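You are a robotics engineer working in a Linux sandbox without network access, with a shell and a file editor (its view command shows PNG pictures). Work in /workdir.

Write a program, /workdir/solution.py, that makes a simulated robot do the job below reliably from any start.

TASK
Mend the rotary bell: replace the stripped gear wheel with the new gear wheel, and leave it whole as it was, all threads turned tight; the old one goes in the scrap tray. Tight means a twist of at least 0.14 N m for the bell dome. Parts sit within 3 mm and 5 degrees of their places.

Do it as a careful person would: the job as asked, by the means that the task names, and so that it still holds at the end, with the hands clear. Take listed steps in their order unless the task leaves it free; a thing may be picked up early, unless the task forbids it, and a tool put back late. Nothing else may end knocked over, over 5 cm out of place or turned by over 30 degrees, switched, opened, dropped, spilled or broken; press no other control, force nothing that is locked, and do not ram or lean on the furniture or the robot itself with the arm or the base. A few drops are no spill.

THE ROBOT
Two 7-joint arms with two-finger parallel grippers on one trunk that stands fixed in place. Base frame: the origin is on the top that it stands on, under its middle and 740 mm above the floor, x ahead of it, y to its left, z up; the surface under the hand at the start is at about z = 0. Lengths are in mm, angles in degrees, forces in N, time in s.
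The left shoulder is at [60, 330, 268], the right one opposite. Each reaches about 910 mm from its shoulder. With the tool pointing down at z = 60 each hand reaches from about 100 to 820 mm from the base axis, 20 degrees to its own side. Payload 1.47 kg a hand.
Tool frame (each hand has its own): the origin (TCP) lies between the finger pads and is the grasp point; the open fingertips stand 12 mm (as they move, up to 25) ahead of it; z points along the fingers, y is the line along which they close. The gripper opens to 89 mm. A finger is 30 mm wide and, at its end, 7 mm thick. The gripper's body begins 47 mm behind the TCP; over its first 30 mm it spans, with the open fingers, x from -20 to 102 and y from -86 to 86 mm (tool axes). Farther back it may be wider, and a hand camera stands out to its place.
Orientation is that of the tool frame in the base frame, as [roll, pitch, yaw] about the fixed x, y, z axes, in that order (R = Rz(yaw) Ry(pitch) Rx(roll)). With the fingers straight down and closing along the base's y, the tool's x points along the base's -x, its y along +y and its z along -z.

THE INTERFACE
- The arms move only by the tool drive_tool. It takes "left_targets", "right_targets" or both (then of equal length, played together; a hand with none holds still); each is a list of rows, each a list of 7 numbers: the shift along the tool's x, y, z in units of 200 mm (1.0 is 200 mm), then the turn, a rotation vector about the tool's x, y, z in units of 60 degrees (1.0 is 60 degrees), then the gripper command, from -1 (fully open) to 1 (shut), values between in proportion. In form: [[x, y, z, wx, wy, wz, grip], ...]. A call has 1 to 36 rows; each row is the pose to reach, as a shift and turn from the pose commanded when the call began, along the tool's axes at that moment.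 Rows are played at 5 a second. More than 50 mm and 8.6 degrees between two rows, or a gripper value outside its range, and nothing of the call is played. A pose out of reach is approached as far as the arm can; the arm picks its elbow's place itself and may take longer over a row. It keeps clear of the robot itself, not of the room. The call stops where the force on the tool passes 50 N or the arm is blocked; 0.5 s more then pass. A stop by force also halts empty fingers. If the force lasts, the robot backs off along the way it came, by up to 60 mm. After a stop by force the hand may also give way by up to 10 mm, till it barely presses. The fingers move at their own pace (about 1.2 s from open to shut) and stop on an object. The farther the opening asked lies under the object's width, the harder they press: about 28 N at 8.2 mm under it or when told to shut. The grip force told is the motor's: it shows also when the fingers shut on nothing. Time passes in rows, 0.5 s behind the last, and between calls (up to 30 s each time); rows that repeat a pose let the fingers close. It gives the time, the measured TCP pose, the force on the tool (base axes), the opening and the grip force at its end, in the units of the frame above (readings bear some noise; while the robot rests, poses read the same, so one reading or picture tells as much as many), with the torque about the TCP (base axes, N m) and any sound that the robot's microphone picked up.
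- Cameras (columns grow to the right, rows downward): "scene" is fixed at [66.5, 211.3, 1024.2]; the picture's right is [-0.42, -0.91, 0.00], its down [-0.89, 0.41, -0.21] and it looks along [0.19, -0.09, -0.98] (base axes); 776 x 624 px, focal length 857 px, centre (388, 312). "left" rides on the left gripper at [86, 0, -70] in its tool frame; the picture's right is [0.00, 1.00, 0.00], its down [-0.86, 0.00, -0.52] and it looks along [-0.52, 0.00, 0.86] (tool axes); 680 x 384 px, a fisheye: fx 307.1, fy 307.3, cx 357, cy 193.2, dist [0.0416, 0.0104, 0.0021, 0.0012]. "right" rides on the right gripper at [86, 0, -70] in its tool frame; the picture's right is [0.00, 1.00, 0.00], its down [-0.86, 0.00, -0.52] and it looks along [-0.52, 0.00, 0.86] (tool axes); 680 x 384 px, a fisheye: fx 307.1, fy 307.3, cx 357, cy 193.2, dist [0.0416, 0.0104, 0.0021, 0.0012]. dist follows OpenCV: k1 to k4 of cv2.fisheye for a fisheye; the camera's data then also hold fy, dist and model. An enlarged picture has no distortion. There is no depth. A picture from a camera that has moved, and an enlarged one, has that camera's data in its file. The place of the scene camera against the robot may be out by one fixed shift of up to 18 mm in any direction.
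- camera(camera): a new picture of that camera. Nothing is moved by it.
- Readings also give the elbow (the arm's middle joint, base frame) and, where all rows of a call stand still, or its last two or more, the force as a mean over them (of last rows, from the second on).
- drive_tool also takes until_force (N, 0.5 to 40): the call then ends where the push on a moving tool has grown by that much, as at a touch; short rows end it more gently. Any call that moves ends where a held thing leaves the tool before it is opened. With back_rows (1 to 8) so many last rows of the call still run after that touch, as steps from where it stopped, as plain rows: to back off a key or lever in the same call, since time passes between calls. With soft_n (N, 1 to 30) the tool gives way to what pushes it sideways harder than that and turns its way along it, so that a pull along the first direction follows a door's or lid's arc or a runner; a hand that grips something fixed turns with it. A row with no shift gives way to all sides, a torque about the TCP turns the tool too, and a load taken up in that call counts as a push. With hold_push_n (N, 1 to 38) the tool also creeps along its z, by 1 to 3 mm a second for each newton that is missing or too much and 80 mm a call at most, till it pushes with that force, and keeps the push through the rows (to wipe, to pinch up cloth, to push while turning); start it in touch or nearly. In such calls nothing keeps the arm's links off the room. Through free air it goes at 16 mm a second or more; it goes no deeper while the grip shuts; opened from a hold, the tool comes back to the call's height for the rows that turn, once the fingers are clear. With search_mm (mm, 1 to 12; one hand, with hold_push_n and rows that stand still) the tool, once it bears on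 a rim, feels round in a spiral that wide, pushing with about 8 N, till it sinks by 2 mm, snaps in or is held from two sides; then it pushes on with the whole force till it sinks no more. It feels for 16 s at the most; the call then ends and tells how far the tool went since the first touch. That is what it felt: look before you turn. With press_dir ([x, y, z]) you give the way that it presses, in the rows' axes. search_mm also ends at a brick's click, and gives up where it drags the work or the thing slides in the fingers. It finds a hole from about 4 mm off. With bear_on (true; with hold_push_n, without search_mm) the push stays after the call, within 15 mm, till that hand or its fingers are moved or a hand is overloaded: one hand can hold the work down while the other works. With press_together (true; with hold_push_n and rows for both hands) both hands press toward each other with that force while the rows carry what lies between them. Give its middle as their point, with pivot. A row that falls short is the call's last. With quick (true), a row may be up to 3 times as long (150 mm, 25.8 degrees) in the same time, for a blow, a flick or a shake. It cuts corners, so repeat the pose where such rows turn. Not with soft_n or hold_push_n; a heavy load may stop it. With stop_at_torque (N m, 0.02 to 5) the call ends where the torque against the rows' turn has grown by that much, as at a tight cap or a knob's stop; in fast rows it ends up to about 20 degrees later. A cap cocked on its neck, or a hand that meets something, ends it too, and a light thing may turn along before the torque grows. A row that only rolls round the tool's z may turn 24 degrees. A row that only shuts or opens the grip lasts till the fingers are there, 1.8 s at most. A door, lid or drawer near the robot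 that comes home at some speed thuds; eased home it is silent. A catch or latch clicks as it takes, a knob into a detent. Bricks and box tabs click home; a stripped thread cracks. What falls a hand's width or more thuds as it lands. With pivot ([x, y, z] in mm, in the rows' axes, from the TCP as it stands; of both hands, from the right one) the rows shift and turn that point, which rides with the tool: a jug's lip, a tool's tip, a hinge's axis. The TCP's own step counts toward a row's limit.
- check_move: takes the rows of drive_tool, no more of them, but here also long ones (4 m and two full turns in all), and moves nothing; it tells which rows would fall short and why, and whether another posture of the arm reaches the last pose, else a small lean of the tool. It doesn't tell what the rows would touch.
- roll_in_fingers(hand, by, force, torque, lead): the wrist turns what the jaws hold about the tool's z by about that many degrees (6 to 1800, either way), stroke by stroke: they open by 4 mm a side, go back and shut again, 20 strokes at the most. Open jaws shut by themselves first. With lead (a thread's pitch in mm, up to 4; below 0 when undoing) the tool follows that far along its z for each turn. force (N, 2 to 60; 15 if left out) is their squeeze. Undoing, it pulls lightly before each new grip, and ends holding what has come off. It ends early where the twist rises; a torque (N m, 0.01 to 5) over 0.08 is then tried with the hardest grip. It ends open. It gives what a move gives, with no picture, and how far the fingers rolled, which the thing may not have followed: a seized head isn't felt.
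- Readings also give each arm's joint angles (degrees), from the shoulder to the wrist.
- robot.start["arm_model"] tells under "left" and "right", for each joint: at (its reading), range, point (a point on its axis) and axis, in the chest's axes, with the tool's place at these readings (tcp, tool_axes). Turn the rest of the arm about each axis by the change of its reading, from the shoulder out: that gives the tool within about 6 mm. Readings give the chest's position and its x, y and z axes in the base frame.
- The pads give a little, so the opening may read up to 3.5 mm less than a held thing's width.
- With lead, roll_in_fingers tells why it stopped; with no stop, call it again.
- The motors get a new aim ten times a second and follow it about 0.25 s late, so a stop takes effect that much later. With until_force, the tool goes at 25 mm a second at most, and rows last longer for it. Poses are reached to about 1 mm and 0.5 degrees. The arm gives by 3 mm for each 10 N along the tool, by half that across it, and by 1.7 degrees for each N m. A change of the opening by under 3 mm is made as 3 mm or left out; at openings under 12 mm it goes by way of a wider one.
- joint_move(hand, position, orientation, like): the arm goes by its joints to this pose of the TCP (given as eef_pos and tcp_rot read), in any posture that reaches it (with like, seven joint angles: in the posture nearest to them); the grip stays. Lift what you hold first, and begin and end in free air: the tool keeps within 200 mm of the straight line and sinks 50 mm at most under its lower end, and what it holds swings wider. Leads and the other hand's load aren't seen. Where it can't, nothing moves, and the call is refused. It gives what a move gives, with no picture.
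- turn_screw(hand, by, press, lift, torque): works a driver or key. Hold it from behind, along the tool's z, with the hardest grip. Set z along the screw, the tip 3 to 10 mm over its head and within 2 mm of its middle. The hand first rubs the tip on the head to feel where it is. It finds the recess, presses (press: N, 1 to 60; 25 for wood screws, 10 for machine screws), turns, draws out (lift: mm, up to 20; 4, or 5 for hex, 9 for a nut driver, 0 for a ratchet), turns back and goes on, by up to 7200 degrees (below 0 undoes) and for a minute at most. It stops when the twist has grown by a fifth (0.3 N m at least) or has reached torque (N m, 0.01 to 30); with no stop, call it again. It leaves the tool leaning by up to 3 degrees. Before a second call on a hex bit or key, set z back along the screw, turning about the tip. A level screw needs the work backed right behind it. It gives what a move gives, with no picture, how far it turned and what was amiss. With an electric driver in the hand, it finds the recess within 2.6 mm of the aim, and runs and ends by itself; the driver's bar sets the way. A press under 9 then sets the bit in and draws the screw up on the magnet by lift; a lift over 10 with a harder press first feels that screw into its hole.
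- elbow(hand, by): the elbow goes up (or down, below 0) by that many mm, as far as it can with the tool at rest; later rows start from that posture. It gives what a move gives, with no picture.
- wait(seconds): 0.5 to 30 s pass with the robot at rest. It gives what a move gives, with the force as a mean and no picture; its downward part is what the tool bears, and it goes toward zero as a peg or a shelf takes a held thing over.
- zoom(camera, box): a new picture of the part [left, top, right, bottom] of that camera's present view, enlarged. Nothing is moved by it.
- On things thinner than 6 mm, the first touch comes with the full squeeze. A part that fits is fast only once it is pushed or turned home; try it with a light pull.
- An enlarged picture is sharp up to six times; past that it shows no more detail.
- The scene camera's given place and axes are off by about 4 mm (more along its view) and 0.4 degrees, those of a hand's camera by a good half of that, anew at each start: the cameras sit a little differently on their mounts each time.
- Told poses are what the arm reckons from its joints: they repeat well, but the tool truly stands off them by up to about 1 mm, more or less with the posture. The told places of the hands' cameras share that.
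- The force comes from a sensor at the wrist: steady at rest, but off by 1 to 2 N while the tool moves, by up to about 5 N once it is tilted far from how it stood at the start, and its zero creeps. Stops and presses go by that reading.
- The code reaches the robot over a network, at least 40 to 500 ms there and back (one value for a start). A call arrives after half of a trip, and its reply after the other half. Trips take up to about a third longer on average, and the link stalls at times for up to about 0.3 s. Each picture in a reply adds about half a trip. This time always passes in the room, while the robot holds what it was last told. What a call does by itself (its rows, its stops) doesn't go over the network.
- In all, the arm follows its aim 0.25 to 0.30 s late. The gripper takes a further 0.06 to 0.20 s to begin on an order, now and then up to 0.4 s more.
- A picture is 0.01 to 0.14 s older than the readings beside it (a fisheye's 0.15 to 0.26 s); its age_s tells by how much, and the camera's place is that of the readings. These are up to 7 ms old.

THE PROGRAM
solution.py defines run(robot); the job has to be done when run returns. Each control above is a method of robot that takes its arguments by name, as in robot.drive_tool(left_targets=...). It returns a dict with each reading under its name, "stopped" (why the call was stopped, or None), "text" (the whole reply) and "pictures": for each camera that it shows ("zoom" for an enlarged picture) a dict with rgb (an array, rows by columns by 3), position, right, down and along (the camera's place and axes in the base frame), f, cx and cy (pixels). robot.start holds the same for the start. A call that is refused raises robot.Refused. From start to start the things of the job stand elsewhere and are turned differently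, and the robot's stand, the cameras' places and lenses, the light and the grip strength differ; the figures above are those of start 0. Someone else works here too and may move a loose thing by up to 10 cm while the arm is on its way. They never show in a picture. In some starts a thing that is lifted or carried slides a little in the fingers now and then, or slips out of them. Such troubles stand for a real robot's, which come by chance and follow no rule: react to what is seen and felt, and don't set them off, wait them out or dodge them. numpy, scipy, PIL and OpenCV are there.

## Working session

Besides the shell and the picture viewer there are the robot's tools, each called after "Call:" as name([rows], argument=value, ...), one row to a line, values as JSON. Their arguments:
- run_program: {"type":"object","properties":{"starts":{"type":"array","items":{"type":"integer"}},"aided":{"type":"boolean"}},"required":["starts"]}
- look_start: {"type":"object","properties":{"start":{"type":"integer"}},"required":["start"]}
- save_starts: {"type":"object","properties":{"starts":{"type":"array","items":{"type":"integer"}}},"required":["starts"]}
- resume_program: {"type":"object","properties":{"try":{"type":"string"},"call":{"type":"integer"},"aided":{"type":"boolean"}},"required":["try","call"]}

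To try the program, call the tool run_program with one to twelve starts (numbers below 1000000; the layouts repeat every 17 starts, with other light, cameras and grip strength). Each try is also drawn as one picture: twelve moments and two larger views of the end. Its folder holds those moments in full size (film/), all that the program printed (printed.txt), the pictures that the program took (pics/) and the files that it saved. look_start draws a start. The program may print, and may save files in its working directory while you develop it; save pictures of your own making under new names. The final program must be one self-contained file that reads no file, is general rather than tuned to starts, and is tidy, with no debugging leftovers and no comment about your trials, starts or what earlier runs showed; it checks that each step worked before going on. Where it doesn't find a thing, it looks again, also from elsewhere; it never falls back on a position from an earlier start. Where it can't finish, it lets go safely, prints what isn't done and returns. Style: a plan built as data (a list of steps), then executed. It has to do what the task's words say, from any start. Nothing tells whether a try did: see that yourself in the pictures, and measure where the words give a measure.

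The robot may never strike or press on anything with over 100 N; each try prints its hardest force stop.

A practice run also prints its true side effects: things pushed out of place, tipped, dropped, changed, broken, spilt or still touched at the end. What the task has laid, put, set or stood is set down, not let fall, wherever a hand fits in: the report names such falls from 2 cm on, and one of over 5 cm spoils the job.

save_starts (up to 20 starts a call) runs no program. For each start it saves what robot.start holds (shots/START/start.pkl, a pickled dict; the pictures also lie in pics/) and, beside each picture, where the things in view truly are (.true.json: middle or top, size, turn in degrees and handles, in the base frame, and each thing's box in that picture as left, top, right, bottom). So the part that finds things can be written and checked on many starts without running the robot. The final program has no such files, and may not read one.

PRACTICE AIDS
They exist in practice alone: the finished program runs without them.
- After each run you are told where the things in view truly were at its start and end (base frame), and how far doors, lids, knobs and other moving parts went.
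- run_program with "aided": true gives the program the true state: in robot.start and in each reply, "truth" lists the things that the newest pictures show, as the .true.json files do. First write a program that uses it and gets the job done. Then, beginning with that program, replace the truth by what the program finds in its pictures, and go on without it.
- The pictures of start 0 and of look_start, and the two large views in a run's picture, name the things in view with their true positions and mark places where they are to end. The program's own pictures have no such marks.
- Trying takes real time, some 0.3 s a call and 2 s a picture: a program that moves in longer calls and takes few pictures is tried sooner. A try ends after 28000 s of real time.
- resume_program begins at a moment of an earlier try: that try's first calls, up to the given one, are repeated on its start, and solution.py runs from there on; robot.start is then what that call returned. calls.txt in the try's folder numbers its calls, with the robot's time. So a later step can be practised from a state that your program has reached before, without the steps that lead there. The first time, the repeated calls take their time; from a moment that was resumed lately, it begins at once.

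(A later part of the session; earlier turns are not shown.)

```bash
cd /workdir && cat dev/src/c_vision.py dev/src/d_survey.py
```

```text
# -------------------------------------------------------------------- vision

CAMERA_MOUNT = Pose([85.8, 0, -70.7], turn(y=-31.13) @ turn(z=90))


class View:
    """A picture of the hand camera and the pose it was taken from."""

    def __init__(self, picture, correction, opening):
        axes = np.array([picture["right"], picture["down"], picture["along"]], float).T
        self.told = Pose(picture["position"], Rotation.from_matrix(axes).as_matrix())
        self.tool = self.told @ CAMERA_MOUNT.inverse()
        self.camera = self.told @ correction
        self.opening = opening
        self.focal = np.array([picture["f"], picture.get("fy", picture["f"])], float)
        self.centre = np.array([picture["cx"], picture["cy"]], float) - 0.5
        self.distortion = picture["dist"] if picture.get("model") == "fisheye" else None
        self.rgb = np.asarray(picture["rgb"], np.float32)
        smooth = cv2.GaussianBlur(np.log(self.rgb + 20), (0, 0), 1.5)
        dv, du = np.gradient(smooth, axis=(0, 1))
        self.tensor = np.stack([(du * du).sum(2), 2 * (du * dv).sum(2), (dv * dv).sum(2)], axis=-1)
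        self.grain = max(float(np.median(np.sqrt(self.tensor[..., 0] + self.tensor[..., 2]))), 1e-3)
        self.maps = {}

    def project(self, points, camera=None):
        camera = camera or self.camera
        local = (points - camera.p) @ camera.R
        plane = local[..., :2] / np.maximum(local[..., 2:], 1e-3)
        if self.distortion is not None:
            radius = np.linalg.norm(plane, axis=-1, keepdims=True) + 1e-9
            angle = np.arctan(radius)
            plane = plane * angle * np.polyval([*self.distortion[::-1], 1], angle ** 2) / radius
        return plane * self.focal + self.centre

    def scale(self, point):
        """Pixels to the millimetre at this point."""
        return self.focal[0] / np.linalg.norm(point - self.camera.p)

    def sees(self, points):
        """Which points lie in the picture and are not behind a finger."""
        pixels = self.project(points)
        inside = ((pixels > 4) & (pixels < np.array(self.rgb.shape[1::-1]) - 5)).all(axis=-1)
        x, y, z = np.moveaxis(self.tool.inverse().apply(points) - CAMERA_MOUNT.p, -1, 0)
        enters = (CAMERA_MOUNT.p[0] - 16) / np.maximum(-x, 1e-3)
        leaves = np.minimum((fingertip_lead(self.opening) + 1.5 - CAMERA_MOUNT.p[2]) / np.maximum(z, 1e-3), 1)
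        return inside & ((enters > leaves) | (np.abs(y) * leaves < self.opening / 2 - 0.2))

    def edges(self, outline, pose):
        """The outline's points in sight (thing's frame) and their normals in the picture."""
        edges = outline(pose.inverse().apply(self.camera.p))
        edges = edges[self.sees(pose.apply(edges[:, :3]))]
        along = (self.project(pose.apply(edges[:, :3] + 0.1 * edges[:, 3:]))
                 - self.project(pose.apply(edges[:, :3])))
        along /= np.linalg.norm(along, axis=1, keepdims=True) + 1e-9
        return edges[:, :3], along[:, ::-1] * [1, -1]

    def evidence(self, tensor, nu, nv):
        """The contrast across this normal, and from 0 to 1 how much it looks like such an edge."""
        uu, uv, vv = np.moveaxis(tensor, -1, 0)
        across = np.sqrt(np.maximum(uu * nu * nu + uv * nu * nv + vv * nv * nv, 0))
        along = np.sqrt(np.maximum(uu * nv * nv - uv * nu * nv + vv * nu * nu, 0))
        excess = np.maximum(across - 1.5 * along, 0)
        return across, excess / (excess + 1.5 * self.grain)

    def edge_maps(self, blur):
        """The evidence for edges in twelve directions, blurred by so many pixels."""
        if blur not in self.maps:
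            maps = np.stack([cv2.GaussianBlur(self.evidence(self.tensor, math.cos(a), math.sin(a))[1], (0, 0), blur)
                             for a in np.radians(np.arange(12) * 15.0)])
            maps[:, [0, -1], :] = maps[:, :, [0, -1]] = 0
            self.maps[blur] = maps
        return self.maps[blur]

    def nearest_edges(self, pixels, normals, reach):
        """For each pixel, the offset along its normal to the likeliest edge, and that edge's weight."""
        offsets = np.arange(-math.ceil(reach) - 1, math.ceil(reach) + 1.5)
        samples = pixels[:, None] + offsets[None, :, None] * normals[:, None]
        tensor = np.stack([map_coordinates(self.tensor[..., k], [samples[..., 1], samples[..., 0]],
                                           order=1, mode="nearest") for k in range(3)], axis=-1)
        across, weight = self.evidence(tensor, normals[:, :1], normals[:, 1:])
        before, here, after = across[:, :-2], across[:, 1:-1], across[:, 2:]
        weight = weight[:, 1:-1] * ((here >= before) & (here > after))
        offset = offsets[1:-1] + 0.5 * (before - after) / np.minimum(before - 2 * here + after, -1e-9)
        best = np.arange(len(pixels)), np.argmax(weight / (1 + np.minimum(offset / reach, 9) ** 2), axis=1)
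        return np.clip(offset[best], -reach - 1, reach + 1), weight[best]


@dataclass
class Fit:
    pose: Pose
    score: float
    camera_change: Pose


def grid(*spans, step):
    """All shifts within these half-widths along x, y and z."""
    axes = [np.arange(-round(span / step), round(span / step) + 1) * step for span in spans]
    return np.stack(np.meshgrid(*axes), axis=-1).reshape(-1, 3)


def edge_scores(view, outline, pose, shifts, step):
    """How well the outline lies on edges of a close view at each shift of this pose."""
    points, normals = view.edges(outline, pose)
    if len(points) < 12:
        return np.zeros(len(shifts))
    maps = view.edge_maps(max(1.0, round(step * view.scale(pose.p)) / 2))
    bins = np.round(np.degrees(np.arctan2(normals[:, 1], normals[:, 0])) / 15).astype(int) % 12
    local = (np.float32(view.camera.inverse().apply(pose.apply(points)).T)[:, None]
             + np.float32((shifts @ view.camera.R).T)[:, :, None])
    u, v = (np.clip(local[k] / local[2] * float(view.focal[k]) + float(view.centre[k] + 0.5),
                    0, maps.shape[2 - k] - 1).astype(np.int32) for k in (0, 1))
    return maps[bins, v, u].mean(axis=1)


def best_shift(pose, shifts, scores):
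    return scores.max(), pose.shifted(shifts[scores.argmax()])


def scan(view, outline, poses, shifts, step):
    """For each pose, its outline's score at the best shift, and the pose so shifted."""
    return [best_shift(pose, shifts, edge_scores(view, outline, pose, shifts, step)) for pose in poses]


def match(view, outline, poses, spans, spread, step=0.5, axes=np.eye(3), expected=None):
    """The best fit of an outline within these spans of any of the poses."""
    found = nlargest(4, scan(view, outline, poses, grid(*spans, step=step) @ axes.T, step), key=itemgetter(0))
    fits = [refine([view], outline, pose, spread, axes, expected=expected) for _, pose in found]
    return max(fits, key=lambda fit: fit.score)


def refine(views, outline, pose, spread, axes=np.eye(3), expected=None,
           camera_spread=(0,) * 6, camera_shift=(0, 0, 0), reaches=(0.8, 0.5, 0.35, 0.25, 0.25)):
    """Pulls an outline onto the edges in the views.

    spread tells how far the pose may lie from the expected one in shift and
    turn along the axes; camera_spread does so for the camera on its mount.
    """
    spread = np.array([*spread, *camera_spread], float)
    free = np.flatnonzero(spread)
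    origin = expected or pose
    state = np.array([*(axes.T @ (pose.p - origin.p)), *(axes.T @ turn_vector(pose.R @ origin.R.T)),
                      *camera_shift, 0, 0, 0])

    def unpack(x):
        return (Pose(origin.p + axes @ x[:3], turn(*(axes @ x[3:6])) @ origin.R),
                Pose(x[6:9], turn(*x[9:])))

    def misfit(x):
        moved, change = unpack(x)
        return np.concatenate([
            ((view.project(moved.apply(points), view.camera @ change) - targets) * normals).sum(axis=1) / scale
            for view, scale, points, normals, targets in matches])

    for reach in reaches:
        pose, change = unpack(state)
        matches, weights = [], []
        for view in views:
            points, normals = view.edges(outline, pose)
            pixels, scale = view.project(pose.apply(points), view.camera @ change), view.scale(pose.p)
            offsets, weight = view.nearest_edges(pixels, normals, max(reach * scale, 2.0))
            matches.append((view, scale, points, normals, pixels + offsets[:, None] * normals))
            weights.append(weight)
        weights = np.concatenate(weights)
        if len(weights) < 12:
            return Fit(pose, 0.0, change)
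        errors = misfit(state)
        slopes = np.stack([(misfit(state + 0.01 * np.eye(12)[k]) - errors) / 0.01 for k in free], axis=1)
        for _ in range(4):
            trust = 6000 * len(views) / len(weights) * weights / (1 + (3 * errors / reach) ** 2)
            step = -np.linalg.solve((slopes.T * trust) @ slopes + np.diag(spread[free] ** -2),
                                    slopes.T @ (trust * errors) + state[free] * spread[free] ** -2)
            state[free] += step
            errors = errors + slopes @ step
    tolerance = max(0.15, 1.2 / views[0].scale(pose.p))
    pose, change = unpack(state)
    return Fit(pose, float(np.mean(weights * np.exp(-0.5 * (errors / tolerance) ** 2))), change)


def triangulate(views, points):
    """The place nearest to the rays from each view's camera through its point."""
    rays = [(point - view.camera.p) / np.linalg.norm(point - view.camera.p) for view, point in zip(views, points)]
    across = [np.eye(3) - np.outer(ray, ray) for ray in rays]
    return np.linalg.solve(sum(across), sum(plane @ point for plane, point in zip(across, points)))


def match_in_views(views, outline, poses, span):
    """The best fit that the views agree on within this span of any of the poses, at their height or another."""
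    shifts, jointly, singly = grid(span, span, 0, step=0.8), [], []
    for pose in poses:
        scores = np.array([edge_scores(view, outline, pose, shifts, 0.8) for view in views])
        jointly.append(best_shift(pose, shifts, scores.sum(axis=0)))
        singly.append((scores.max(axis=1).sum(), pose, pose.p + shifts[scores.argmax(axis=1)]))
    starts = [pose for _, pose in nlargest(3, jointly, key=itemgetter(0))]
    for _, pose, points in nlargest(2, singly, key=itemgetter(0)):
        starts += [Pose(triangulate(pair, chosen), pose.R)
                   for pair, chosen in zip(combinations(views, 2), combinations(points, 2))]
    spread = (3, 3, 3, 8, 8, 8)
    fits = [refine(views, outline, start, spread, reaches=(1.5, 1.0, 0.6, 0.4)) for start in starts]
    return refine(views, outline, max(fits, key=lambda fit: fit.score).pose, spread)


def calibrate(views, outline, guess):
    """Finds a round thing and the camera's unknown place on its mount from views at several yaws."""
    depths = np.arange(-18, 18.1, 1.5)
    scans = []
    for view in views:
        ray = (guess.p - view.camera.p) / (guess.p - view.camera.p)[2]
        scans.append(scan(view, outline, [guess.shifted(ray * depth) for depth in depths],
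                          grid(16, 16, 0, step=0.6), 0.6))
    fits = []
    for index in np.argsort([-sum(score for score, _ in level) for level in zip(*scans)])[:4]:
        slopes = np.vstack([np.hstack([np.eye(3)[:, :2], -view.camera.R]) for view in views])
        seen = np.concatenate([found[index][1].p - guess.p for found in scans])
        answer = np.linalg.lstsq(slopes, seen, rcond=None)[0]
        fits.append(refine(views, outline, guess.shifted([*answer[:2], 0]), (9, 9, 0, 0, 0, 0),
                           camera_spread=(2.5, 2.5, 4, 0.05, 0.05, 0.05), camera_shift=answer[2:],
                           reaches=(1.5, 1.0, 0.6, 0.4, 0.3)))
    return max(fits, key=lambda fit: fit.score)


# -------------------------------------------------------------- colour survey

CELL = 2.0
MAP_X, MAP_Y = np.arange(-80, 740, CELL), np.arange(-460, 580, CELL)
MAP_POINTS = np.stack(np.meshgrid(MAP_X, MAP_Y, [0.0], indexing="ij"), axis=-1)[:, :, 0]

# Each tint is (log red/green, log blue/green), a tolerance and a range of log green, all less those of the table top.
TINTS = {"table": ((0.0, 0.0), 0.11, (-0.7, 0.4)), "pale": ((0.23, -0.23), 0.125, (-0.1, 2.0)),
         "wood": ((0.47, -0.59), 0.18, (-1.6, 1.0)), "red": ((1.25, -0.22), 0.48, (-1.6, 1.0)),
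         "brass": ((0.44, -1.05), 0.35, (-1.6, 1.0)), "brown": ((0.48, -0.58), 0.2, (-1.6, -0.2))}


def colours_at(view, points):
    """The picture's colour at each point of an array with rows and columns, as log red/green, blue/green and green."""
    pixels = view.project(points).astype(np.float32)
    rgb = cv2.remap(cv2.GaussianBlur(view.rgb, (0, 0), 0.7), pixels[..., 0], pixels[..., 1], cv2.INTER_LINEAR)
    red, green, blue = np.moveaxis(np.log(rgb + 4), -1, 0)
    return np.stack([red - green, blue - green, green], axis=-1)


def has_tint(colours, tint, shade=0.0):
    """Which of these colours are of this tint, when a shadow may darken them by so much."""
    centre, tolerance, (darkest, brightest) = TINTS[tint]
    return ((np.linalg.norm(colours[..., :2] - centre, axis=-1) < tolerance)
            & (colours[..., 2] > darkest - shade) & (colours[..., 2] < brightest))


def disc(radius):
    cells = np.arange(-int(radius / CELL), int(radius / CELL) + 1) * CELL
    return (np.hypot(*np.meshgrid(cells, cells)) <= radius).astype(np.uint8)


def bulk(mask, radius):
    """The mask without whatever is too narrow for a disc of this radius."""
    return cv2.morphologyEx(mask.astype(np.uint8), cv2.MORPH_OPEN, disc(radius)) > 0


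def share_within(mask, radius):
    """For each cell, the share of the cells within this radius that are in the mask."""
    return cv2.filter2D(mask.astype(np.float32), -1, disc(radius) / disc(radius).sum())


def clearance(mask):
    """For each cell, how far it is to the nearest cell in the mask."""
    return CELL * np.minimum(cv2.distanceTransform((~mask).astype(np.uint8), cv2.DIST_L2, 5), 500)


def map_cell(points):
    cells = np.round((np.asarray(points)[..., :2] - MAP_POINTS[0, 0, :2]) / CELL).astype(int)
    return tuple(np.moveaxis(np.clip(cells, 0, [len(MAP_X) - 1, len(MAP_Y) - 1]), -1, 0))


def map_box(pose, length, width):
    return (np.abs(pose.inverse().apply(MAP_POINTS)[..., :2]) < [length / 2, width / 2]).all(axis=-1)


def map_range(point):
    return np.linalg.norm(MAP_POINTS[..., :2] - point[:2], axis=-1)


class TopView:
    """A wide view laid flat on the level plane at height z."""

    def __init__(self, view, z):
        points = MAP_POINTS + [0, 0, z]
        local = view.camera.inverse().apply(points)
        self.seen = (view.sees(points) & (local[..., 2] > 0.6 * np.linalg.norm(local, axis=-1))
                     & (local[..., 1] < 0.07 * local[..., 2]))
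        colours = colours_at(view, points)
        blueness = (colours[..., 1] - colours[..., 0])[self.seen]
        self.table_colour = np.median(colours[self.seen][blueness >= np.percentile(blueness, 60)], axis=0)
        self.colours = colours - self.table_colour

    def mask(self, tint):
        return self.seen & has_tint(self.colours, tint)

    def spots(self, tint, radius):
        """The middles of small patches of this tint, the likeliest first; sheets and boxes are left out."""
        mask = self.mask(tint)
        _, labels, sizes, _ = cv2.connectedComponentsWithStats(mask.astype(np.uint8), connectivity=4)
        large = sizes[labels, cv2.CC_STAT_AREA] * CELL ** 2 > 8 * radius ** 2 + 1200
        mask &= ~(large & bulk(~self.mask("table"), 2 * radius + 6))
        inner, outer = 0.85 * radius, 1.7 * radius + 6
        score = share_within(mask, inner) - np.abs(share_within(mask, outer) * outer ** 2 / radius ** 2 - 1) / 3
        score = cv2.GaussianBlur(score, (0, 0), 0.15 * radius / CELL + 0.5)
        peaks = (score > 0.18) & (score == cv2.dilate(score, disc(2 * radius)))
        return MAP_POINTS[peaks][np.argsort(-score[peaks])]

    def oblong(self, tint, length, width):
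        """The pose (x along its length) of a wholly seen patch of this tint and size, or None."""
        mask = bulk(~bulk(~self.mask(tint), 4), 4).astype(np.uint8)
        margin = clearance(~self.seen)
        for contour in cv2.findContours(mask, cv2.RETR_EXTERNAL, cv2.CHAIN_APPROX_NONE)[0]:
            (column, row), sides, angle = cv2.minAreaRect(contour)
            misfit = abs(max(sides) * CELL - length) / length + abs(min(sides) * CELL - width) / width
            if misfit < 0.35 and margin[contour[:, 0, 1], contour[:, 0, 0]].min() > 2 * CELL:
                return upright(MAP_POINTS[round(row), round(column)], 90 * (sides[0] > sides[1]) - angle)
        return None
```

```bash
cd /workdir && cat dev/src/e_arm.py dev/src/f_parts.py
```

```text
# ----------------------------------------------------------------------- arm

WRIST_ZERO = 165.0          # about the hand's yaw when the last joint is at zero


class Mishap(Exception):
    """Something went wrong that another try may put right."""


class Arm:
    """One arm, with a running estimate (aim) of the pose that it is commanded to."""

    def __init__(self, robot, side):
        self.robot, self.side = robot, side
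        self.reading = robot.start
        self.aim = self.pose
        self.jaw = self.opening
        self.held_width = None
        self.posture = self.read("joint angles")[:6]

    def read(self, name):
        return np.array(self.reading[f"{self.side}_{name}"], float)

    @property
    def pose(self):
        return Pose(self.read("eef_pos"), Rotation.from_euler("xyz", self.read("tcp_rot"), degrees=True).as_matrix())

    @property
    def yaw(self):
        """The hand's yaw, counted on as the last joint is wound."""
        wound = self.read("joint angles")[6] + WRIST_ZERO
        return wound + wrap(self.aim.yaw + 180 - wound)

    @property
    def contorted(self):
        return np.abs(self.read("joint angles")[:6] - self.posture).max() > 120

    @property
    def opening(self):
        return float(self.read("opening"))

    @property
    def force(self):
        return self.read("wrist_force")

    @property
    def holds(self):
        """Whether something keeps the fingers from closing as far as they are told to."""
        return self.opening > self.jaw + 2

    @property
    def stopped(self):
        return self.reading["stopped"] or ""

    def row(self, pose):
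        step = self.aim.inverse() @ pose
        values = [*(step.p / 200), *(turn_vector(step.R) / 60), np.clip(1 - 2 * self.jaw / 89, -1, 1)]
        return [round(float(value), 6) for value in values]

    def follow(self, path, loaded=False, **options):
        """Plays these poses; under load the arm is meant to stand off its aim."""
        start, goal = self.aim, path[-1]
        self.reading = self.robot.drive_tool(**{f"{self.side}_targets": [self.row(pose) for pose in path]}, **options)
        reached = self.pose
        if "row's line" in self.stopped and np.linalg.norm(goal.p - start.p) > 1:
            way = goal.p - start.p
            self.aim = Pose(start.p + way * np.clip((reached.p - start.p) @ way / (way @ way), 0, 1), reached.R)
        elif self.stopped or "hold_push_n" in options or (not loaded and np.linalg.norm(reached.p - goal.p) > 4):
            self.aim = reached
        else:
            trust = 0.0 if loaded else 0.6
            self.aim = Pose(goal.p + trust * (reached.p - goal.p),
                            turn(*(trust * turn_vector(reached.R @ goal.R.T))) @ goal.R)
        if self.held_width and self.opening < self.held_width - 4:
            self.held_width = None
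            raise Mishap("the part slipped out of the fingers")

    def drive(self, goal, step=40.0, settle=1, **options):
        """A straight move that may end early, at a touch."""
        start = self.aim
        shift, twist = goal.p - start.p, turn_vector(goal.R @ start.R.T)
        count = min(36 - settle, max(1, math.ceil(max(np.linalg.norm(shift) / step, np.linalg.norm(twist) / 8))))
        path = [Pose(start.p + share * shift, turn(*(share * twist)) @ start.R)
                for share in np.arange(1, count + 1) / count]
        self.follow(path + [goal] * settle, **options)

    def move(self, goal, step=40.0, **options):
        """A straight move that has to arrive."""
        for _ in range(3):
            self.drive(goal, step, **options)
            if np.linalg.norm(self.pose.p - goal.p) < 3 and "left the tool" not in self.stopped:
                return
            if "force" in self.stopped or "blocked" in self.stopped:
                break
        raise Mishap(f"the hand did not get to {np.round(goal.p)}: {self.stopped or 'out of reach'}")

    def centre_on(self, goal, tolerance=0.45):
        """Corrects what a move has left over."""
        for _ in range(3):
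            if np.linalg.norm(self.pose.p - goal.p) < tolerance:
                return
            self.drive(goal)

    def swing(self, yaw):
        """Rolls the hand about its own axis to this yaw."""
        for _ in range(5):
            angle = float(np.clip(yaw - self.yaw, -170, 170))
            if abs(angle) < 8:
                return
            count = math.ceil(abs(angle) / 20)
            self.follow([self.aim @ Pose(R=turn(z=-angle * k / count)) for k in range(1, count + 1)])
        raise Mishap("the wrist did not turn")

    def unwind(self, point, yaw):
        """Goes by the joints to this point, in the posture that the arm began with."""
        self.reading = self.robot.joint_move(hand=self.side, position=list(point), orientation=[180, 0, yaw - 180],
                                             like=[*self.posture.tolist(), yaw - WRIST_ZERO])
        self.aim = self.pose

    def grip(self, opening):
        self.jaw, self.held_width = opening, None
        self.follow([self.aim], loaded=True)
        if self.read("grasp_force") < 5:
            self.jaw = self.opening

    def screw(self, centre, angle, lead, step, rise=0.0, **options):
        """Turns about the upright through this point, following a thread's lead, offset upward by rise."""
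        axis = upright(centre)
        start = axis.inverse() @ self.aim
        turns = np.linspace(0, angle, math.ceil(abs(angle) / step) + 1)
        self.follow([axis @ upright([0, 0, rise + lead * part / 360], part) @ start for part in [*turns, angle]],
                    loaded=True, **options)

    def roll(self, **options):
        self.reading = self.robot.roll_in_fingers(hand=self.side, **options)
        self.aim, self.jaw, self.held_width = self.pose, self.opening, None

    def reaches(self, yaw, point, *poses):
        """Whether the hand can roll to this yaw, go to this point and then through these poses."""
        roll = [0.0, 0.0, float(self.yaw - yaw) / 60]
        row = self.row(hand_pose(point, yaw))
        rows = [[0.0, 0.0, 0.0, *roll, row[6]], [*row[:3], *roll, row[6]], *map(self.row, poses)]
        return "every row is in reach" in self.robot.check_move(**{f"{self.side}_targets": rows})["text"]

    def drag(self, shift, push):
        """Moves by this level shift while pushing down."""
        path = [self.aim.shifted(share * shift) for share in np.clip(np.linspace(-0.2, 1, 30), 0, 1)]
        self.follow(path, hold_push_n=push, press_dir=(-self.aim.R[2]).tolist())

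    def feel_for_hole(self):
        """Lets the held part feel round on a rim till it sinks, then takes the load off."""
        level = self.aim.R
        self.follow([self.aim] * 2, hold_push_n=4, search_mm=3)
        self.drive(Pose(self.pose.p, level), step=3, loaded=True)

    def press(self, floor, limit):
        """Pushes down, yielding sideways, till the TCP is at the floor, something snaps or the push is at the limit.

        Ends without load where the tool got to, and tells whether a snap was heard.
        """
        zero, lean, snapped = self.force, np.zeros(2), False
        level = self.aim.R
        for _ in range(30):
            push = self.force - zero
            if snapped or push[2] > limit or self.pose.p[2] < floor:
                break
            lean += 0.08 * push[:2]
            self.drive(self.aim.shifted([*(0.15 * push[:2] + lean), -1.5]), step=0.8, settle=2, loaded=True)
            snapped = "snap" in self.reading["text"]
        self.drive(Pose(self.pose.p, level), step=3, loaded=True)
        return snapped or "snap" in self.reading["text"]


# ------------------------------------------------------------ parts and seats

@dataclass(frozen=True)
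class Part:
    name: str
    outline: Callable
    tint: str
    radius: float           # of a circle round it
    height: float
    width: float            # between the pads
    spare: float            # how much wider the fingers open to take it
    grip_height: float      # of the TCP above its foot
    period: float           # the turn after which it looks the same; 0 if it is round
    rests: tuple            # the tilts at which it can come to lie, each with the height of its waist then

    @property
    def waist(self):
        """The height at which it is widest."""
        return self.rests[0][1]

    @property
    def inset(self):
        """How deep its waist goes between the pads when a leaning hand is to stand it on the table."""
        return float(np.clip(0.4 * self.radius, 3.7, 7.0))

    def sag(self, tilt):
        """How far it reaches below its waist at this tilt."""
        return float(np.interp(tilt, *zip(*self.rests)))

    def resting_poses(self, waist, tilt):
        """Its poses at all turns when it lies at this tilt with its waist at this point."""
        level = tilt % 180 == 0
        if self.period == 180:
            yaws, spins = range(0, 180 if level else 360, 4), [0]
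        else:
            yaws, spins = [0] if level else range(0, 360, 10), np.unique(np.arange(3) * self.period / 3)
        return [Pose(waist, turn(z=yaw) @ turn(x=tilt) @ turn(z=spin)) @ Pose([0, 0, -self.waist])
                for yaw in yaws for spin in spins]


DOME = Part("bell dome", dome_outline, "pale", 29, 28, 58, 17, 24.0, 0,
            ((0, 5), (20, 14.5), (40, 22.5), (62, 28), (180, 23)))
COLLAR = Part("retaining collar", collar_outline, "red", 6, 8, 12, 14, 26.8, 0, ((0, 4), (90, 6)))
STRIKER = Part("striker", striker_outline, "brass", 22.5, 18, 16, 12, 36.5, 180,
               ((0, 13.5), (73, 8.2), (90, 8), (180, 4)))
OLD_GEAR, NEW_GEAR = (Part(name, gear_outline, tint, 10.4, 11, 20, 11, 30.7, TOOTH_PITCH,
                           ((0, 8), (48, 8.5), (90, 9.5), (132, 9), (180, 3)))
                      for name, tint in (("stripped gear wheel", "brown"), ("new gear wheel", "pale")))


@dataclass(frozen=True)
class Seat:
    name: str
    on: str                 # "bell", "board", "tray" or "table"
    height: float           # of the part's foot when it is home
    lead: float = 0.0       # how far above that the part meets the post, pin or peg
    play: float = 1.3       # how much higher it may be let go


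TABLE = Seat("table", "table", 0.0)
TRAY = Seat("scrap tray", "tray", 4.0)
MIDDLE_PEG = Seat("middle peg", "board", BOARD_TOP, PEGS["middle peg"][1], play=2.0)
TALL_PEG = Seat("tall peg", "board", BOARD_TOP, PEGS["tall peg"][1], play=2.0)
PIN = Seat("gear pin", "bell", 54.8, 11.0)
POST_FOOT = Seat("foot of the post", "bell", 55.0, POST_TOP - 55.0)
POST_GROOVE = Seat("groove of the post", "bell", 71.0, POST_TOP - 71.0, play=3.0)
THREAD = Seat("thread of the post", "bell", 60.0, 5.0, play=3.2)
ASTRAY = Seat("unknown place", "table", 0.0, POST_FOOT.lead)

# The things as blocks (x, y, length and width or radius, height), each laid over those before it.
BOARD_SIZE, TRAY_SIZE, STAND_SIZE = (140, 60), (110, 80), (126, 60)
BOARD_BLOCKS = [(0, 0, BOARD_SIZE, BOARD_TOP), *((x, 0, 3, BOARD_TOP + height) for x, height in PEGS.values())]
TRAY_BLOCKS = [(0, 0, TRAY_SIZE, 26), (0, 0, (100, 70), TRAY.height)]
BELL_BLOCKS = [(0, 0, STAND_SIZE, 8), (0, 0, (142, 24), 48), (0, 0, (102, 34), 51), (-22, -33, 7, 61),
               (0, 0, 26.5, 58), (0, 0, 24, 55), (14.6, 0, 2, 66), (0, 0, 3, POST_TOP)]

CRUISE = 142.0              # TCP height at which any held part clears the bell
SURVEY_HEIGHT = 320.0
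LOOKOUTS = [(290.0, y, SURVEY_HEIGHT) for y in (320.0, 180.0, 40.0, -100.0, -240.0)]
MORE_LOOKOUTS = [(x, y, 280) for x, ys in ((340, (420, 250, 110, -30, -170)), (210, (-160, 30))) for y in ys]
USUAL_YAW = 90.0
YAWS = range(0, 316, 5)     # what the wrist can be rolled to
STEEPEST_LEAN = 62.0        # at which the wrist still clears the table
BACKWARD_LEAN = -26.0       # at which the camera does
STANDING = 10.0             # the tilt up to which a part counts as upright
UPSIDE_DOWN = 160.0
SHOULDER = np.array([60.0, 330.0, 268.0])
GOOD_FIT = 0.4
THREAD_PITCH = 0.8
STROKE_START, STROKE_END, STROKE = 20.0, 270.0, 240.0   # yaws and turn of the wrist at the dome
TIGHT = 0.2
TRIES = 6


def in_work_area(point):
    return -50 < point[0] < 540 and -360 < point[1] < 540 and distance(point, SHOULDER) > 120


# ---------------------------------------------------------- room for the hand

@lru_cache
def hand_envelope(opening):
    """Points on the fingers, their links, the gripper body, the camera and the wrist, in the tool frame."""
    half = opening / 2
    slabs = [(-15, 15, half, half + 9, (fingertip_lead(opening), 8)), (-15, 15, half, half + 25, (-5, -25)),
             (-20, 20, 0, half + 42, (-47, -60)), (20, 102, 0, 20, (-47, -60, -77, -100)),
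             (-40, 40, 0, 55, (-77, -100)), (-45, 45, 0, 45, (-125, -150, -175)),
             (-118, 118, 0, 55, (-205, -225, -255, -285)), (-70, 70, 0, 125, (-205, -235, -265))]
    return np.array([[x, y * side, z] for back, front, inner, outer, levels in slabs for z in levels
                     for x in np.linspace(back, front, math.ceil((front - back) / 6) + 1)
                     for y in np.linspace(inner, outer, math.ceil((outer - inner) / 6) + 1) for side in (-1, 1)])


class Room:
    """Tells from a map of heights how well the hand fits in."""

    def __init__(self, heights):
        self.heights = heights
        self.margins = [(cv2.dilate(heights + np.sign(heights) * (margin - 2) / 2, disc(margin)), weight)
                        for margin, weight in ((0, 0.6), (2, 0.8), (6, 0.2), (12, 0.04), (24, 0.005))]

    def crowding(self, tool, opening):
        """About how deep the hand at this pose would cut into things, and a little for passing close by."""
        points = tool.apply(hand_envelope(round(opening)))
        cells = map_cell(points)
        return sum(weight * max(0.0, (heights[cells] - points[:, 2]).max()) for heights, weight in self.margins)


@dataclass(eq=False)
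class Grip:
    """One way for the hand to be at a part."""
    cost: float
    yaw: float
    tool: Pose
    lay_lean: float = 0.0   # how to lean the hand to lay the part down again


def corner_pose(part, waist, yaw, lean, floor, corner=1):
    """The tool's pose, clear of the floor, that has a part's waist just inside the pads' back (1) or front corner."""
    lead, inset = fingertip_lead(2 * part.radius), part.inset
    tool = hand_pose(waist, yaw, lean) @ Pose([corner * (15 - inset), 0, inset - lead])
    lowest = tool.apply([[-15, 0, lead], [15, 0, lead]])[:, 2].min()
    return tool.raised(max(0.0, floor + 0.8 - lowest))
```

```bash
cd /workdir && cat dev/src/g_workshop.py
```

```text
# -------------------------------------------------------------- what is where

class Workshop:
    """The working arm, its camera and all that has been found."""

    def __init__(self, robot):
        self.robot = robot
        self.arm = Arm(robot, "left")
        self.correction = Pose()
        self.lens = self.wide_view()
        self.free, self.clutter = np.zeros((2, *MAP_POINTS.shape[:2]), bool)
        self.bell = self.board = self.tray = self.table_colour = None
        self.work_yaw = USUAL_YAW
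        self.places = {}        # where each part was last seen or left
        self.seats = {}         # what it sat on then
        self.homes = {seat: upright([14.5 * (seat is PIN), 0, seat.height])     # in the bell's frame
                      for seat in (PIN, POST_FOOT, POST_GROOVE, THREAD)}
        self.tried = []         # the tool poses chosen since the fingers last got hold of something
        self.held = self.grasp = None

    def home(self, seat):
        """The pose of a part that sits on this seat of the bell."""
        return self.bell @ self.homes[seat]

    # pictures

    def wide_view(self):
        picture = self.robot.camera(camera="left")["pictures"]["left"]
        return View(picture, self.correction, self.arm.opening)

    def close_view(self, point, radius):
        camera = self.arm.pose @ CAMERA_MOUNT @ self.correction
        size = np.array(self.lens.rgb.shape[1::-1])
        half = int(np.clip(self.lens.focal[0] * radius / np.linalg.norm(point - camera.p), 57, size[1] // 2 - 1))
        middle = np.clip(np.round(self.lens.project(point, camera)), half, size - half)
        box = [int(value) for value in (*(middle - half), *(middle + half))]
        picture = self.robot.zoom(camera="left", box=box)["pictures"]["zoom"]
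        return View(picture, self.correction, self.arm.opening)

    def sight(self, part, expected, span, any_yaw=False, depth=0):
        """The part's pose if it stands upright within this span and depth of the expected one, else None."""
        view = self.close_view(expected.p + [0, 0, part.height / 2], part.radius + span + 4)
        if part is STRIKER:
            spins = np.arange(-90, 90, 3.0) if any_yaw else np.arange(-9, 10, 3.0)
        else:
            spins = np.arange(-3, 3) * part.period / 6 if part.period else [0]
        ray = (expected.p - view.camera.p) / (expected.p - view.camera.p)[2]
        poses = [upright(expected.p + rise * ray, expected.yaw + spin)
                 for spin in spins for rise in np.arange(-depth, depth + 1, 3)]
        fit = match(view, part.outline, poses, (span, span, 0), (9, 9, 0.5 + depth, 0, 0, 20 * bool(part.period)),
                    step=0.4 + span / 60)
        if fit.score < GOOD_FIT:
            return None
        return fit.pose.shifted(ray * (expected.p - fit.pose.p)[2]) if depth else fit.pose

    def sight_on_seat(self, part, target):
        """The part's pose, with its height and tilt, if it is at or just over its place on a post, pin or peg."""
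        view = self.close_view(target.p + [0, 0, part.height / 2], part.radius + 8)
        spins = np.arange(-2, 3) * min(part.period / 5, 3.0) if part.period else [0]
        fit = match(view, part.outline, [target.spun(spin).raised(rise) for spin in spins for rise in (0, 2, 4)],
                    (3, 3, 0), (0.6, 0.6, 3, 3, 3, 20 * bool(part.period)), step=0.4, expected=target)
        return fit.pose if fit.score > GOOD_FIT else None

    def sight_in_hand(self):
        """Renews where the held part sits between the fingers, which centre it."""
        part = self.held
        centred = self.grasp.shifted([0, -self.grasp.apply([0, 0, part.waist])[1], 0])
        view = self.close_view((self.arm.pose @ centred).apply([0, 0, part.height / 2]), part.radius + 10)
        expected, axes = view.tool @ centred, view.tool.R
        spins = np.arange(-2, 3) * min(part.period / 5, 4.0) if part.period else [0]
        turning = 20 * bool(part.period)
        fits = []
        for span, leans in ((3, [0]), (9, np.arange(-24, 25, 8))):
            poses = [Pose(expected.p, turn(*(lean * axes[:, 1])) @ expected.R @ turn(z=spin))
                     for lean in leans for spin in spins]
            fits.append(match(view, part.outline, poses, (span, 0.8, span), (5, 0.5, 5, 0.3, 8, turning), 0.4, axes))
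            if fits[-1].score > GOOD_FIT + 0.15:
                break
        fit = max(fits, key=lambda fit: fit.score)
        if fit.score < GOOD_FIT:
            raise Mishap(f"the {part.name} is not seen in the fingers")
        level = Pose(fit.pose.p, axes @ np.diag([-1.0, 1.0, -1.0]))
        seen = level.inverse() @ fit.pose
        if part is DOME and seen.tilt < 3.5:
            fit = refine([view], part.outline, level @ upright([0, 0, 0], seen.yaw), (5, 0.5, 5, 0, 0, 0), axes)
        self.grasp = view.tool.inverse() @ fit.pose

    def sight_bell(self):
        """The opened bell's pose as it appears from here."""
        view = self.close_view(self.bell.p + [0, 0, 65], 32)
        fit = match(view, base_outline, [self.bell], (2, 2, 0), (1.5, 1.5, 0, 0, 0, 0), step=0.4)
        return fit.pose if fit.score > GOOD_FIT else self.bell

    def sight_board(self, point, radius, span):
        """Renews the board's pose; tells whether it is still about where it was."""
        view = self.close_view(point, radius)
        spins = [0] if span < 5 else [half + spin for half in (0, 180) for spin in (-3, -1.5, 0, 1.5, 3)]
        fit = match(view, board_outline, [self.board.spun(spin) for spin in spins], (span, span, 0),
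                    (span, span, 0.6, 0, 0, span / 3), step=0.4 + span / 25)
        if fit.score > GOOD_FIT:
            self.board = fit.pose
        return fit.score > GOOD_FIT

    # the map

    def note_surface(self, view):
        """Adds a wide view to the map of the table; gives the board and the tray where it shows them."""
        top = TopView(view, 0)
        self.table_colour = top.table_colour
        self.free |= top.mask("table")
        board, tray = TopView(view, BOARD_TOP).oblong("wood", *BOARD_SIZE), TopView(view, 24).oblong("red", *TRAY_SIZE)
        self.board, self.tray = board or self.board, tray or self.tray
        return board, tray

    def look_round(self, point):
        """Goes over this point and notes what now lies round it, since things may have been moved."""
        self.travel(point, USUAL_YAW)
        top = TopView(self.wide_view(), 0)
        self.clutter = bulk(top.seen & ~top.mask("table"), 4) & (map_range(point) < 90)

    def tall(self):
        """The cells that are under or behind something large and unknown, or that have not been seen."""
        known = map_box(self.tray, 150, 120) | map_box(self.board, 160, 80) | (map_range(self.bell.p) < 120)
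        return bulk(~self.free & ~known, 16)

    def headway(self, point):
        """How far this point is from anything that may be tall."""
        return clearance(self.tall())[map_cell(point)]

    def relief(self):
        """How high the bell, the board and the tray stand on each cell of the map."""
        heights = np.zeros(self.free.shape, np.float32)
        for pose, blocks in ((self.board, BOARD_BLOCKS), (self.tray, TRAY_BLOCKS), (self.bell, BELL_BLOCKS)):
            for x, y, size, height in blocks:
                middle = pose @ Pose([x, y, 0])
                heights[map_range(middle.p) < size if np.isscalar(size) else map_box(middle, *size)] = height
        return heights

    def floor(self, point):
        """The height of what lies under this point."""
        return float(np.median(self.relief()[map_range(point) < 9]))

    def room(self, part):
        """The room that the hand has when it handles this part."""
        relief, tall = self.relief(), self.tall()
        accounted = (clearance(relief > 0) < 20) | (map_range(self.places[part].p) < part.radius + part.height + 6)
        bare = self.free & ~self.clutter | accounted
        heights = np.select([tall, bare], [np.minimum(30 + 4 * clearance(~tall), 200), 0], 30)
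        for other, pose in self.places.items():
            if other is not part:
                cells = map_box(upright(pose.p, pose.yaw), 2 * other.radius, other.width)
                heights[cells] = pose.p[2] + other.height
        return Room(np.maximum(heights, relief).astype(np.float32))

    def roomiest(self, part, grips, opening):
        """Of these grips, the one in reach that has most room and has not come to nothing before."""
        room = self.room(part)

        def cost(grip):
            misses = sum(alike(tool, grip.tool, 4) for tool in self.tried)
            return grip.cost + room.crowding(grip.tool, opening) + 5 * misses

        too_far = []
        for grip in sorted((grip for grip in grips if grip.yaw <= YAWS[-1]), key=cost):
            above = grip.tool.at_height(CRUISE)
            if len(too_far) < 60 and not any(alike(tool, grip.tool, 12) for tool in too_far):
                if self.arm.reaches(grip.yaw, above.p, above, grip.tool):
                    self.tried.append(grip.tool)
                    return grip
                too_far.append(grip.tool)
        raise Mishap(f"the hand cannot reach the place for the {part.name}")

    def upright_grips(self, part, pose, sidesteps=(0,)):
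        """The grips from above on a part at this pose, with its axis so far off the middle of the pads."""
        yaws = [pose.yaw % 180, pose.yaw % 180 + 180] if part is STRIKER else YAWS
        return [Grip(abs(yaw - self.work_yaw) / 400 + abs(step) / 20, yaw,
                     hand_pose(pose.p + [0, 0, part.grip_height] + step * heading(yaw), yaw))
                for yaw in yaws for step in sidesteps]

    def best_yaw(self, part, pose):
        return self.roomiest(part, self.upright_grips(part, pose), part.width + part.spare).yaw

    def free_spot(self, part, lean=0.0):
        """A clear place for this part on the table near the bell, and a yaw at which the hand can lean over it."""
        space = clearance((self.room(part).heights > 0) | ~self.free)
        merit = np.minimum(space, part.radius + 60) - 0.05 * map_range(self.bell.p)
        merit[(map_range(SHOULDER) < 225) | (MAP_POINTS[..., 0] < 170) | (MAP_POINTS[..., 0] > 470)
              | (self.headway(MAP_POINTS) < 95)] -= 100
        points, merits = MAP_POINTS[::10, ::10].reshape(-1, 3), merit[::10, ::10].ravel()
        spots = {Grip(-merits[index] / 20, yaw, corner_pose(part, points[index], yaw, lean, 0)): points[index]
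                 for index in np.argsort(-merits)[:150] for yaw in (YAWS[::9] if lean else [self.work_yaw])}
        grip = self.roomiest(part, spots, 2 * part.radius + 12)
        return spots[grip], grip.yaw

    # getting about

    def rise(self):
        """Takes the hand straight up over everything, and sets it upright and the arm to rights."""
        arm = self.arm
        if arm.aim.p[2] < CRUISE - 5:
            arm.move(arm.aim.at_height(CRUISE), step=20)
        if arm.aim.tilt < 175:
            arm.drive(hand_pose(arm.aim.p, arm.yaw))
        if arm.contorted:
            arm.drive(arm.aim.at_height(SURVEY_HEIGHT))
            arm.unwind(LOOKOUTS[1], USUAL_YAW)

    def travel(self, point, yaw, height=CRUISE):
        """Goes over this point, feeling its way near tall things; the hand is swung only over the bell."""
        arm = self.arm
        if arm.aim.p[2] < min(height, CRUISE) - 5 or arm.aim.tilt < 175:
            self.rise()
        if abs(yaw - arm.yaw) > 30:
            if self.bell and arm.aim.p[2] < SURVEY_HEIGHT - 10 and distance(arm.aim.p, self.bell.p) > 20:
                arm.move(hand_pose([*self.bell.p[:2], arm.aim.p[2]], arm.yaw))
            arm.swing(yaw)
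        guard = {"until_force": 6} if height < 250 and self.headway(point) < 70 else {}
        arm.move(hand_pose([*point[:2], height], yaw), settle=2, **guard)

    def stations(self, near=None):
        """Goes to one lookout after another and gives the wide view from each."""
        lookouts = LOOKOUTS
        if near is not None:
            lookouts = [(np.clip(near[0], 270, 340), np.clip(near[1] - 10, -240, 430), 260),
                        *sorted(LOOKOUTS, key=lambda lookout: abs(lookout[1] + 50 - near[1]))]
        for x, y, z in lookouts + MORE_LOOKOUTS:
            self.travel((x, y), USUAL_YAW, z)
            yield self.wide_view()

    # searching

    def spots(self, part, view, floor):
        """The places at this height where a wide view shows a patch of the part's tint and size."""
        points = TopView(view, floor + 0.7 * part.height).spots(part.tint, 0.9 * min(part.radius, part.width * 0.7))
        return [point + [0, 0, floor] for point in points if in_work_area(point)]

    def is_other_part(self, part, point, reach):
        return any(distance(pose.p, point) < reach and abs(pose.p[2] - point[2]) < reach
                   for other, pose in self.places.items() if other is not part)

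    def inspect(self, part, point, span):
        """Looks from three sides for the part, however it lies, within this span; gives a likeness and a pose."""
        room, views = self.room(part), []
        point = np.array([*point[:2], self.floor(point)])
        for offset in ((0, 50), (-90, 0), (90, 0), (0, -45), (-60, 60), (60, 60), (-70, -45), (70, -45)):
            lookout = hand_pose([*(point[:2] + offset), CRUISE], USUAL_YAW)
            if (len(views) < 3 and self.headway(lookout.p) > 30 and room.crowding(lookout, 60) < 2
                    and self.arm.reaches(USUAL_YAW, lookout.p)):
                self.travel(lookout.p, USUAL_YAW)
                views.append(self.close_view(point + [0, 0, part.height / 2 + 4], part.radius + span + 8))
        if len(views) < 2:
            raise Mishap("there is no room to look")
        return max(((self.likeness(part, fit, views), fit.pose)
                    for fit in match_resting(views, part, point, span, point[2] > 40)), key=itemgetter(0))

    def likeness(self, part, fit, views):
        """A fit's score, more if it stands out by the part's tint, and 0 if it cannot be the part."""
        waist = fit.pose.apply([0, 0, part.waist])
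        rims = [(view, fit.pose.apply(view.edges(part.outline, fit.pose)[0]) - waist) for view in views]
        rims = [(view, rim[None]) for view, rim in rims if len(rim)]
        if not rims or not 0 < waist[2] < POST_TOP + 10 or self.is_other_part(part, fit.pose.p, 5):
            return 0.0
        inside, outside = (
            np.mean([has_tint(colours_at(view, waist + scale * rim) - self.table_colour, part.tint, shade=1).mean()
                     for view, rim in rims]) for scale in (0.7, 1.6))
        return fit.score + 0.2 * max(inside - outside, 0) if inside > 0.3 else 0.0

    def likely_places(self, part):
        """Gives one place after another where a part that went astray may lie, each with a span."""
        last = self.places[part].p
        yield last, 14
        tried = []
        for view in self.stations(last):
            self.note_surface(view)
            to_bell = clearance(self.relief() > 40)
            for point in [point for point in self.spots(part, view, 0.0) if self.headway(point) > 0][:5]:
                behind_bell = to_bell[map_cell(point + (view.camera.p - point) * 35 / view.camera.p[2])] < 6
                if not (behind_bell or self.is_other_part(part, point, 14)
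                        or any(distance(point, old) < 12 for old in tried)):
                    tried.append(point)
                    yield point, 12
        yield self.bell.p, 22
        for thing, tiles in ((self.bell, [(x, y) for x in (-45, 0, 45) for y in (-32, 32)]),
                             (self.board, [(x, 0) for x in (-48, 0, 48)]), (self.tray, [(-24, 0), (24, 0)])):
            for x, y in tiles:
                yield thing.apply([x, y, 0]), 26

    def search(self, part):
        """Finds a part that is not where it should be."""
        self.rise()
        self.arm.grip(60)
        sure = GOOD_FIT + 0.1 * (part is DOME)      # the bell's base looks much like the dome
        likeness, pose = sure - 0.1, None
        for point, span in self.likely_places(part):
            with suppress(Mishap):
                likeness, pose = max((likeness, pose), self.inspect(part, point, span), key=itemgetter(0))
            if likeness > sure:
                break
        if not pose:
            raise Mishap(f"the {part.name} is nowhere to be seen")
        self.places[part], self.seats[part] = pose, ASTRAY


def match_resting(views, part, point, span, in_bell):
    """Gives the best fit for each way that a part may lie; in the bell it may lie on top of other things."""
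    for tilt, sag in part.rests:
        heights = np.arange(3, 22, min(8, 110 / part.radius)) if in_bell else [sag]
        poses = [pose for height in heights for pose in part.resting_poses(point + [0, 0, height], tilt)]
        yield match_in_views(views, part.outline, poses, span + abs(part.height / 2 - part.waist))
```

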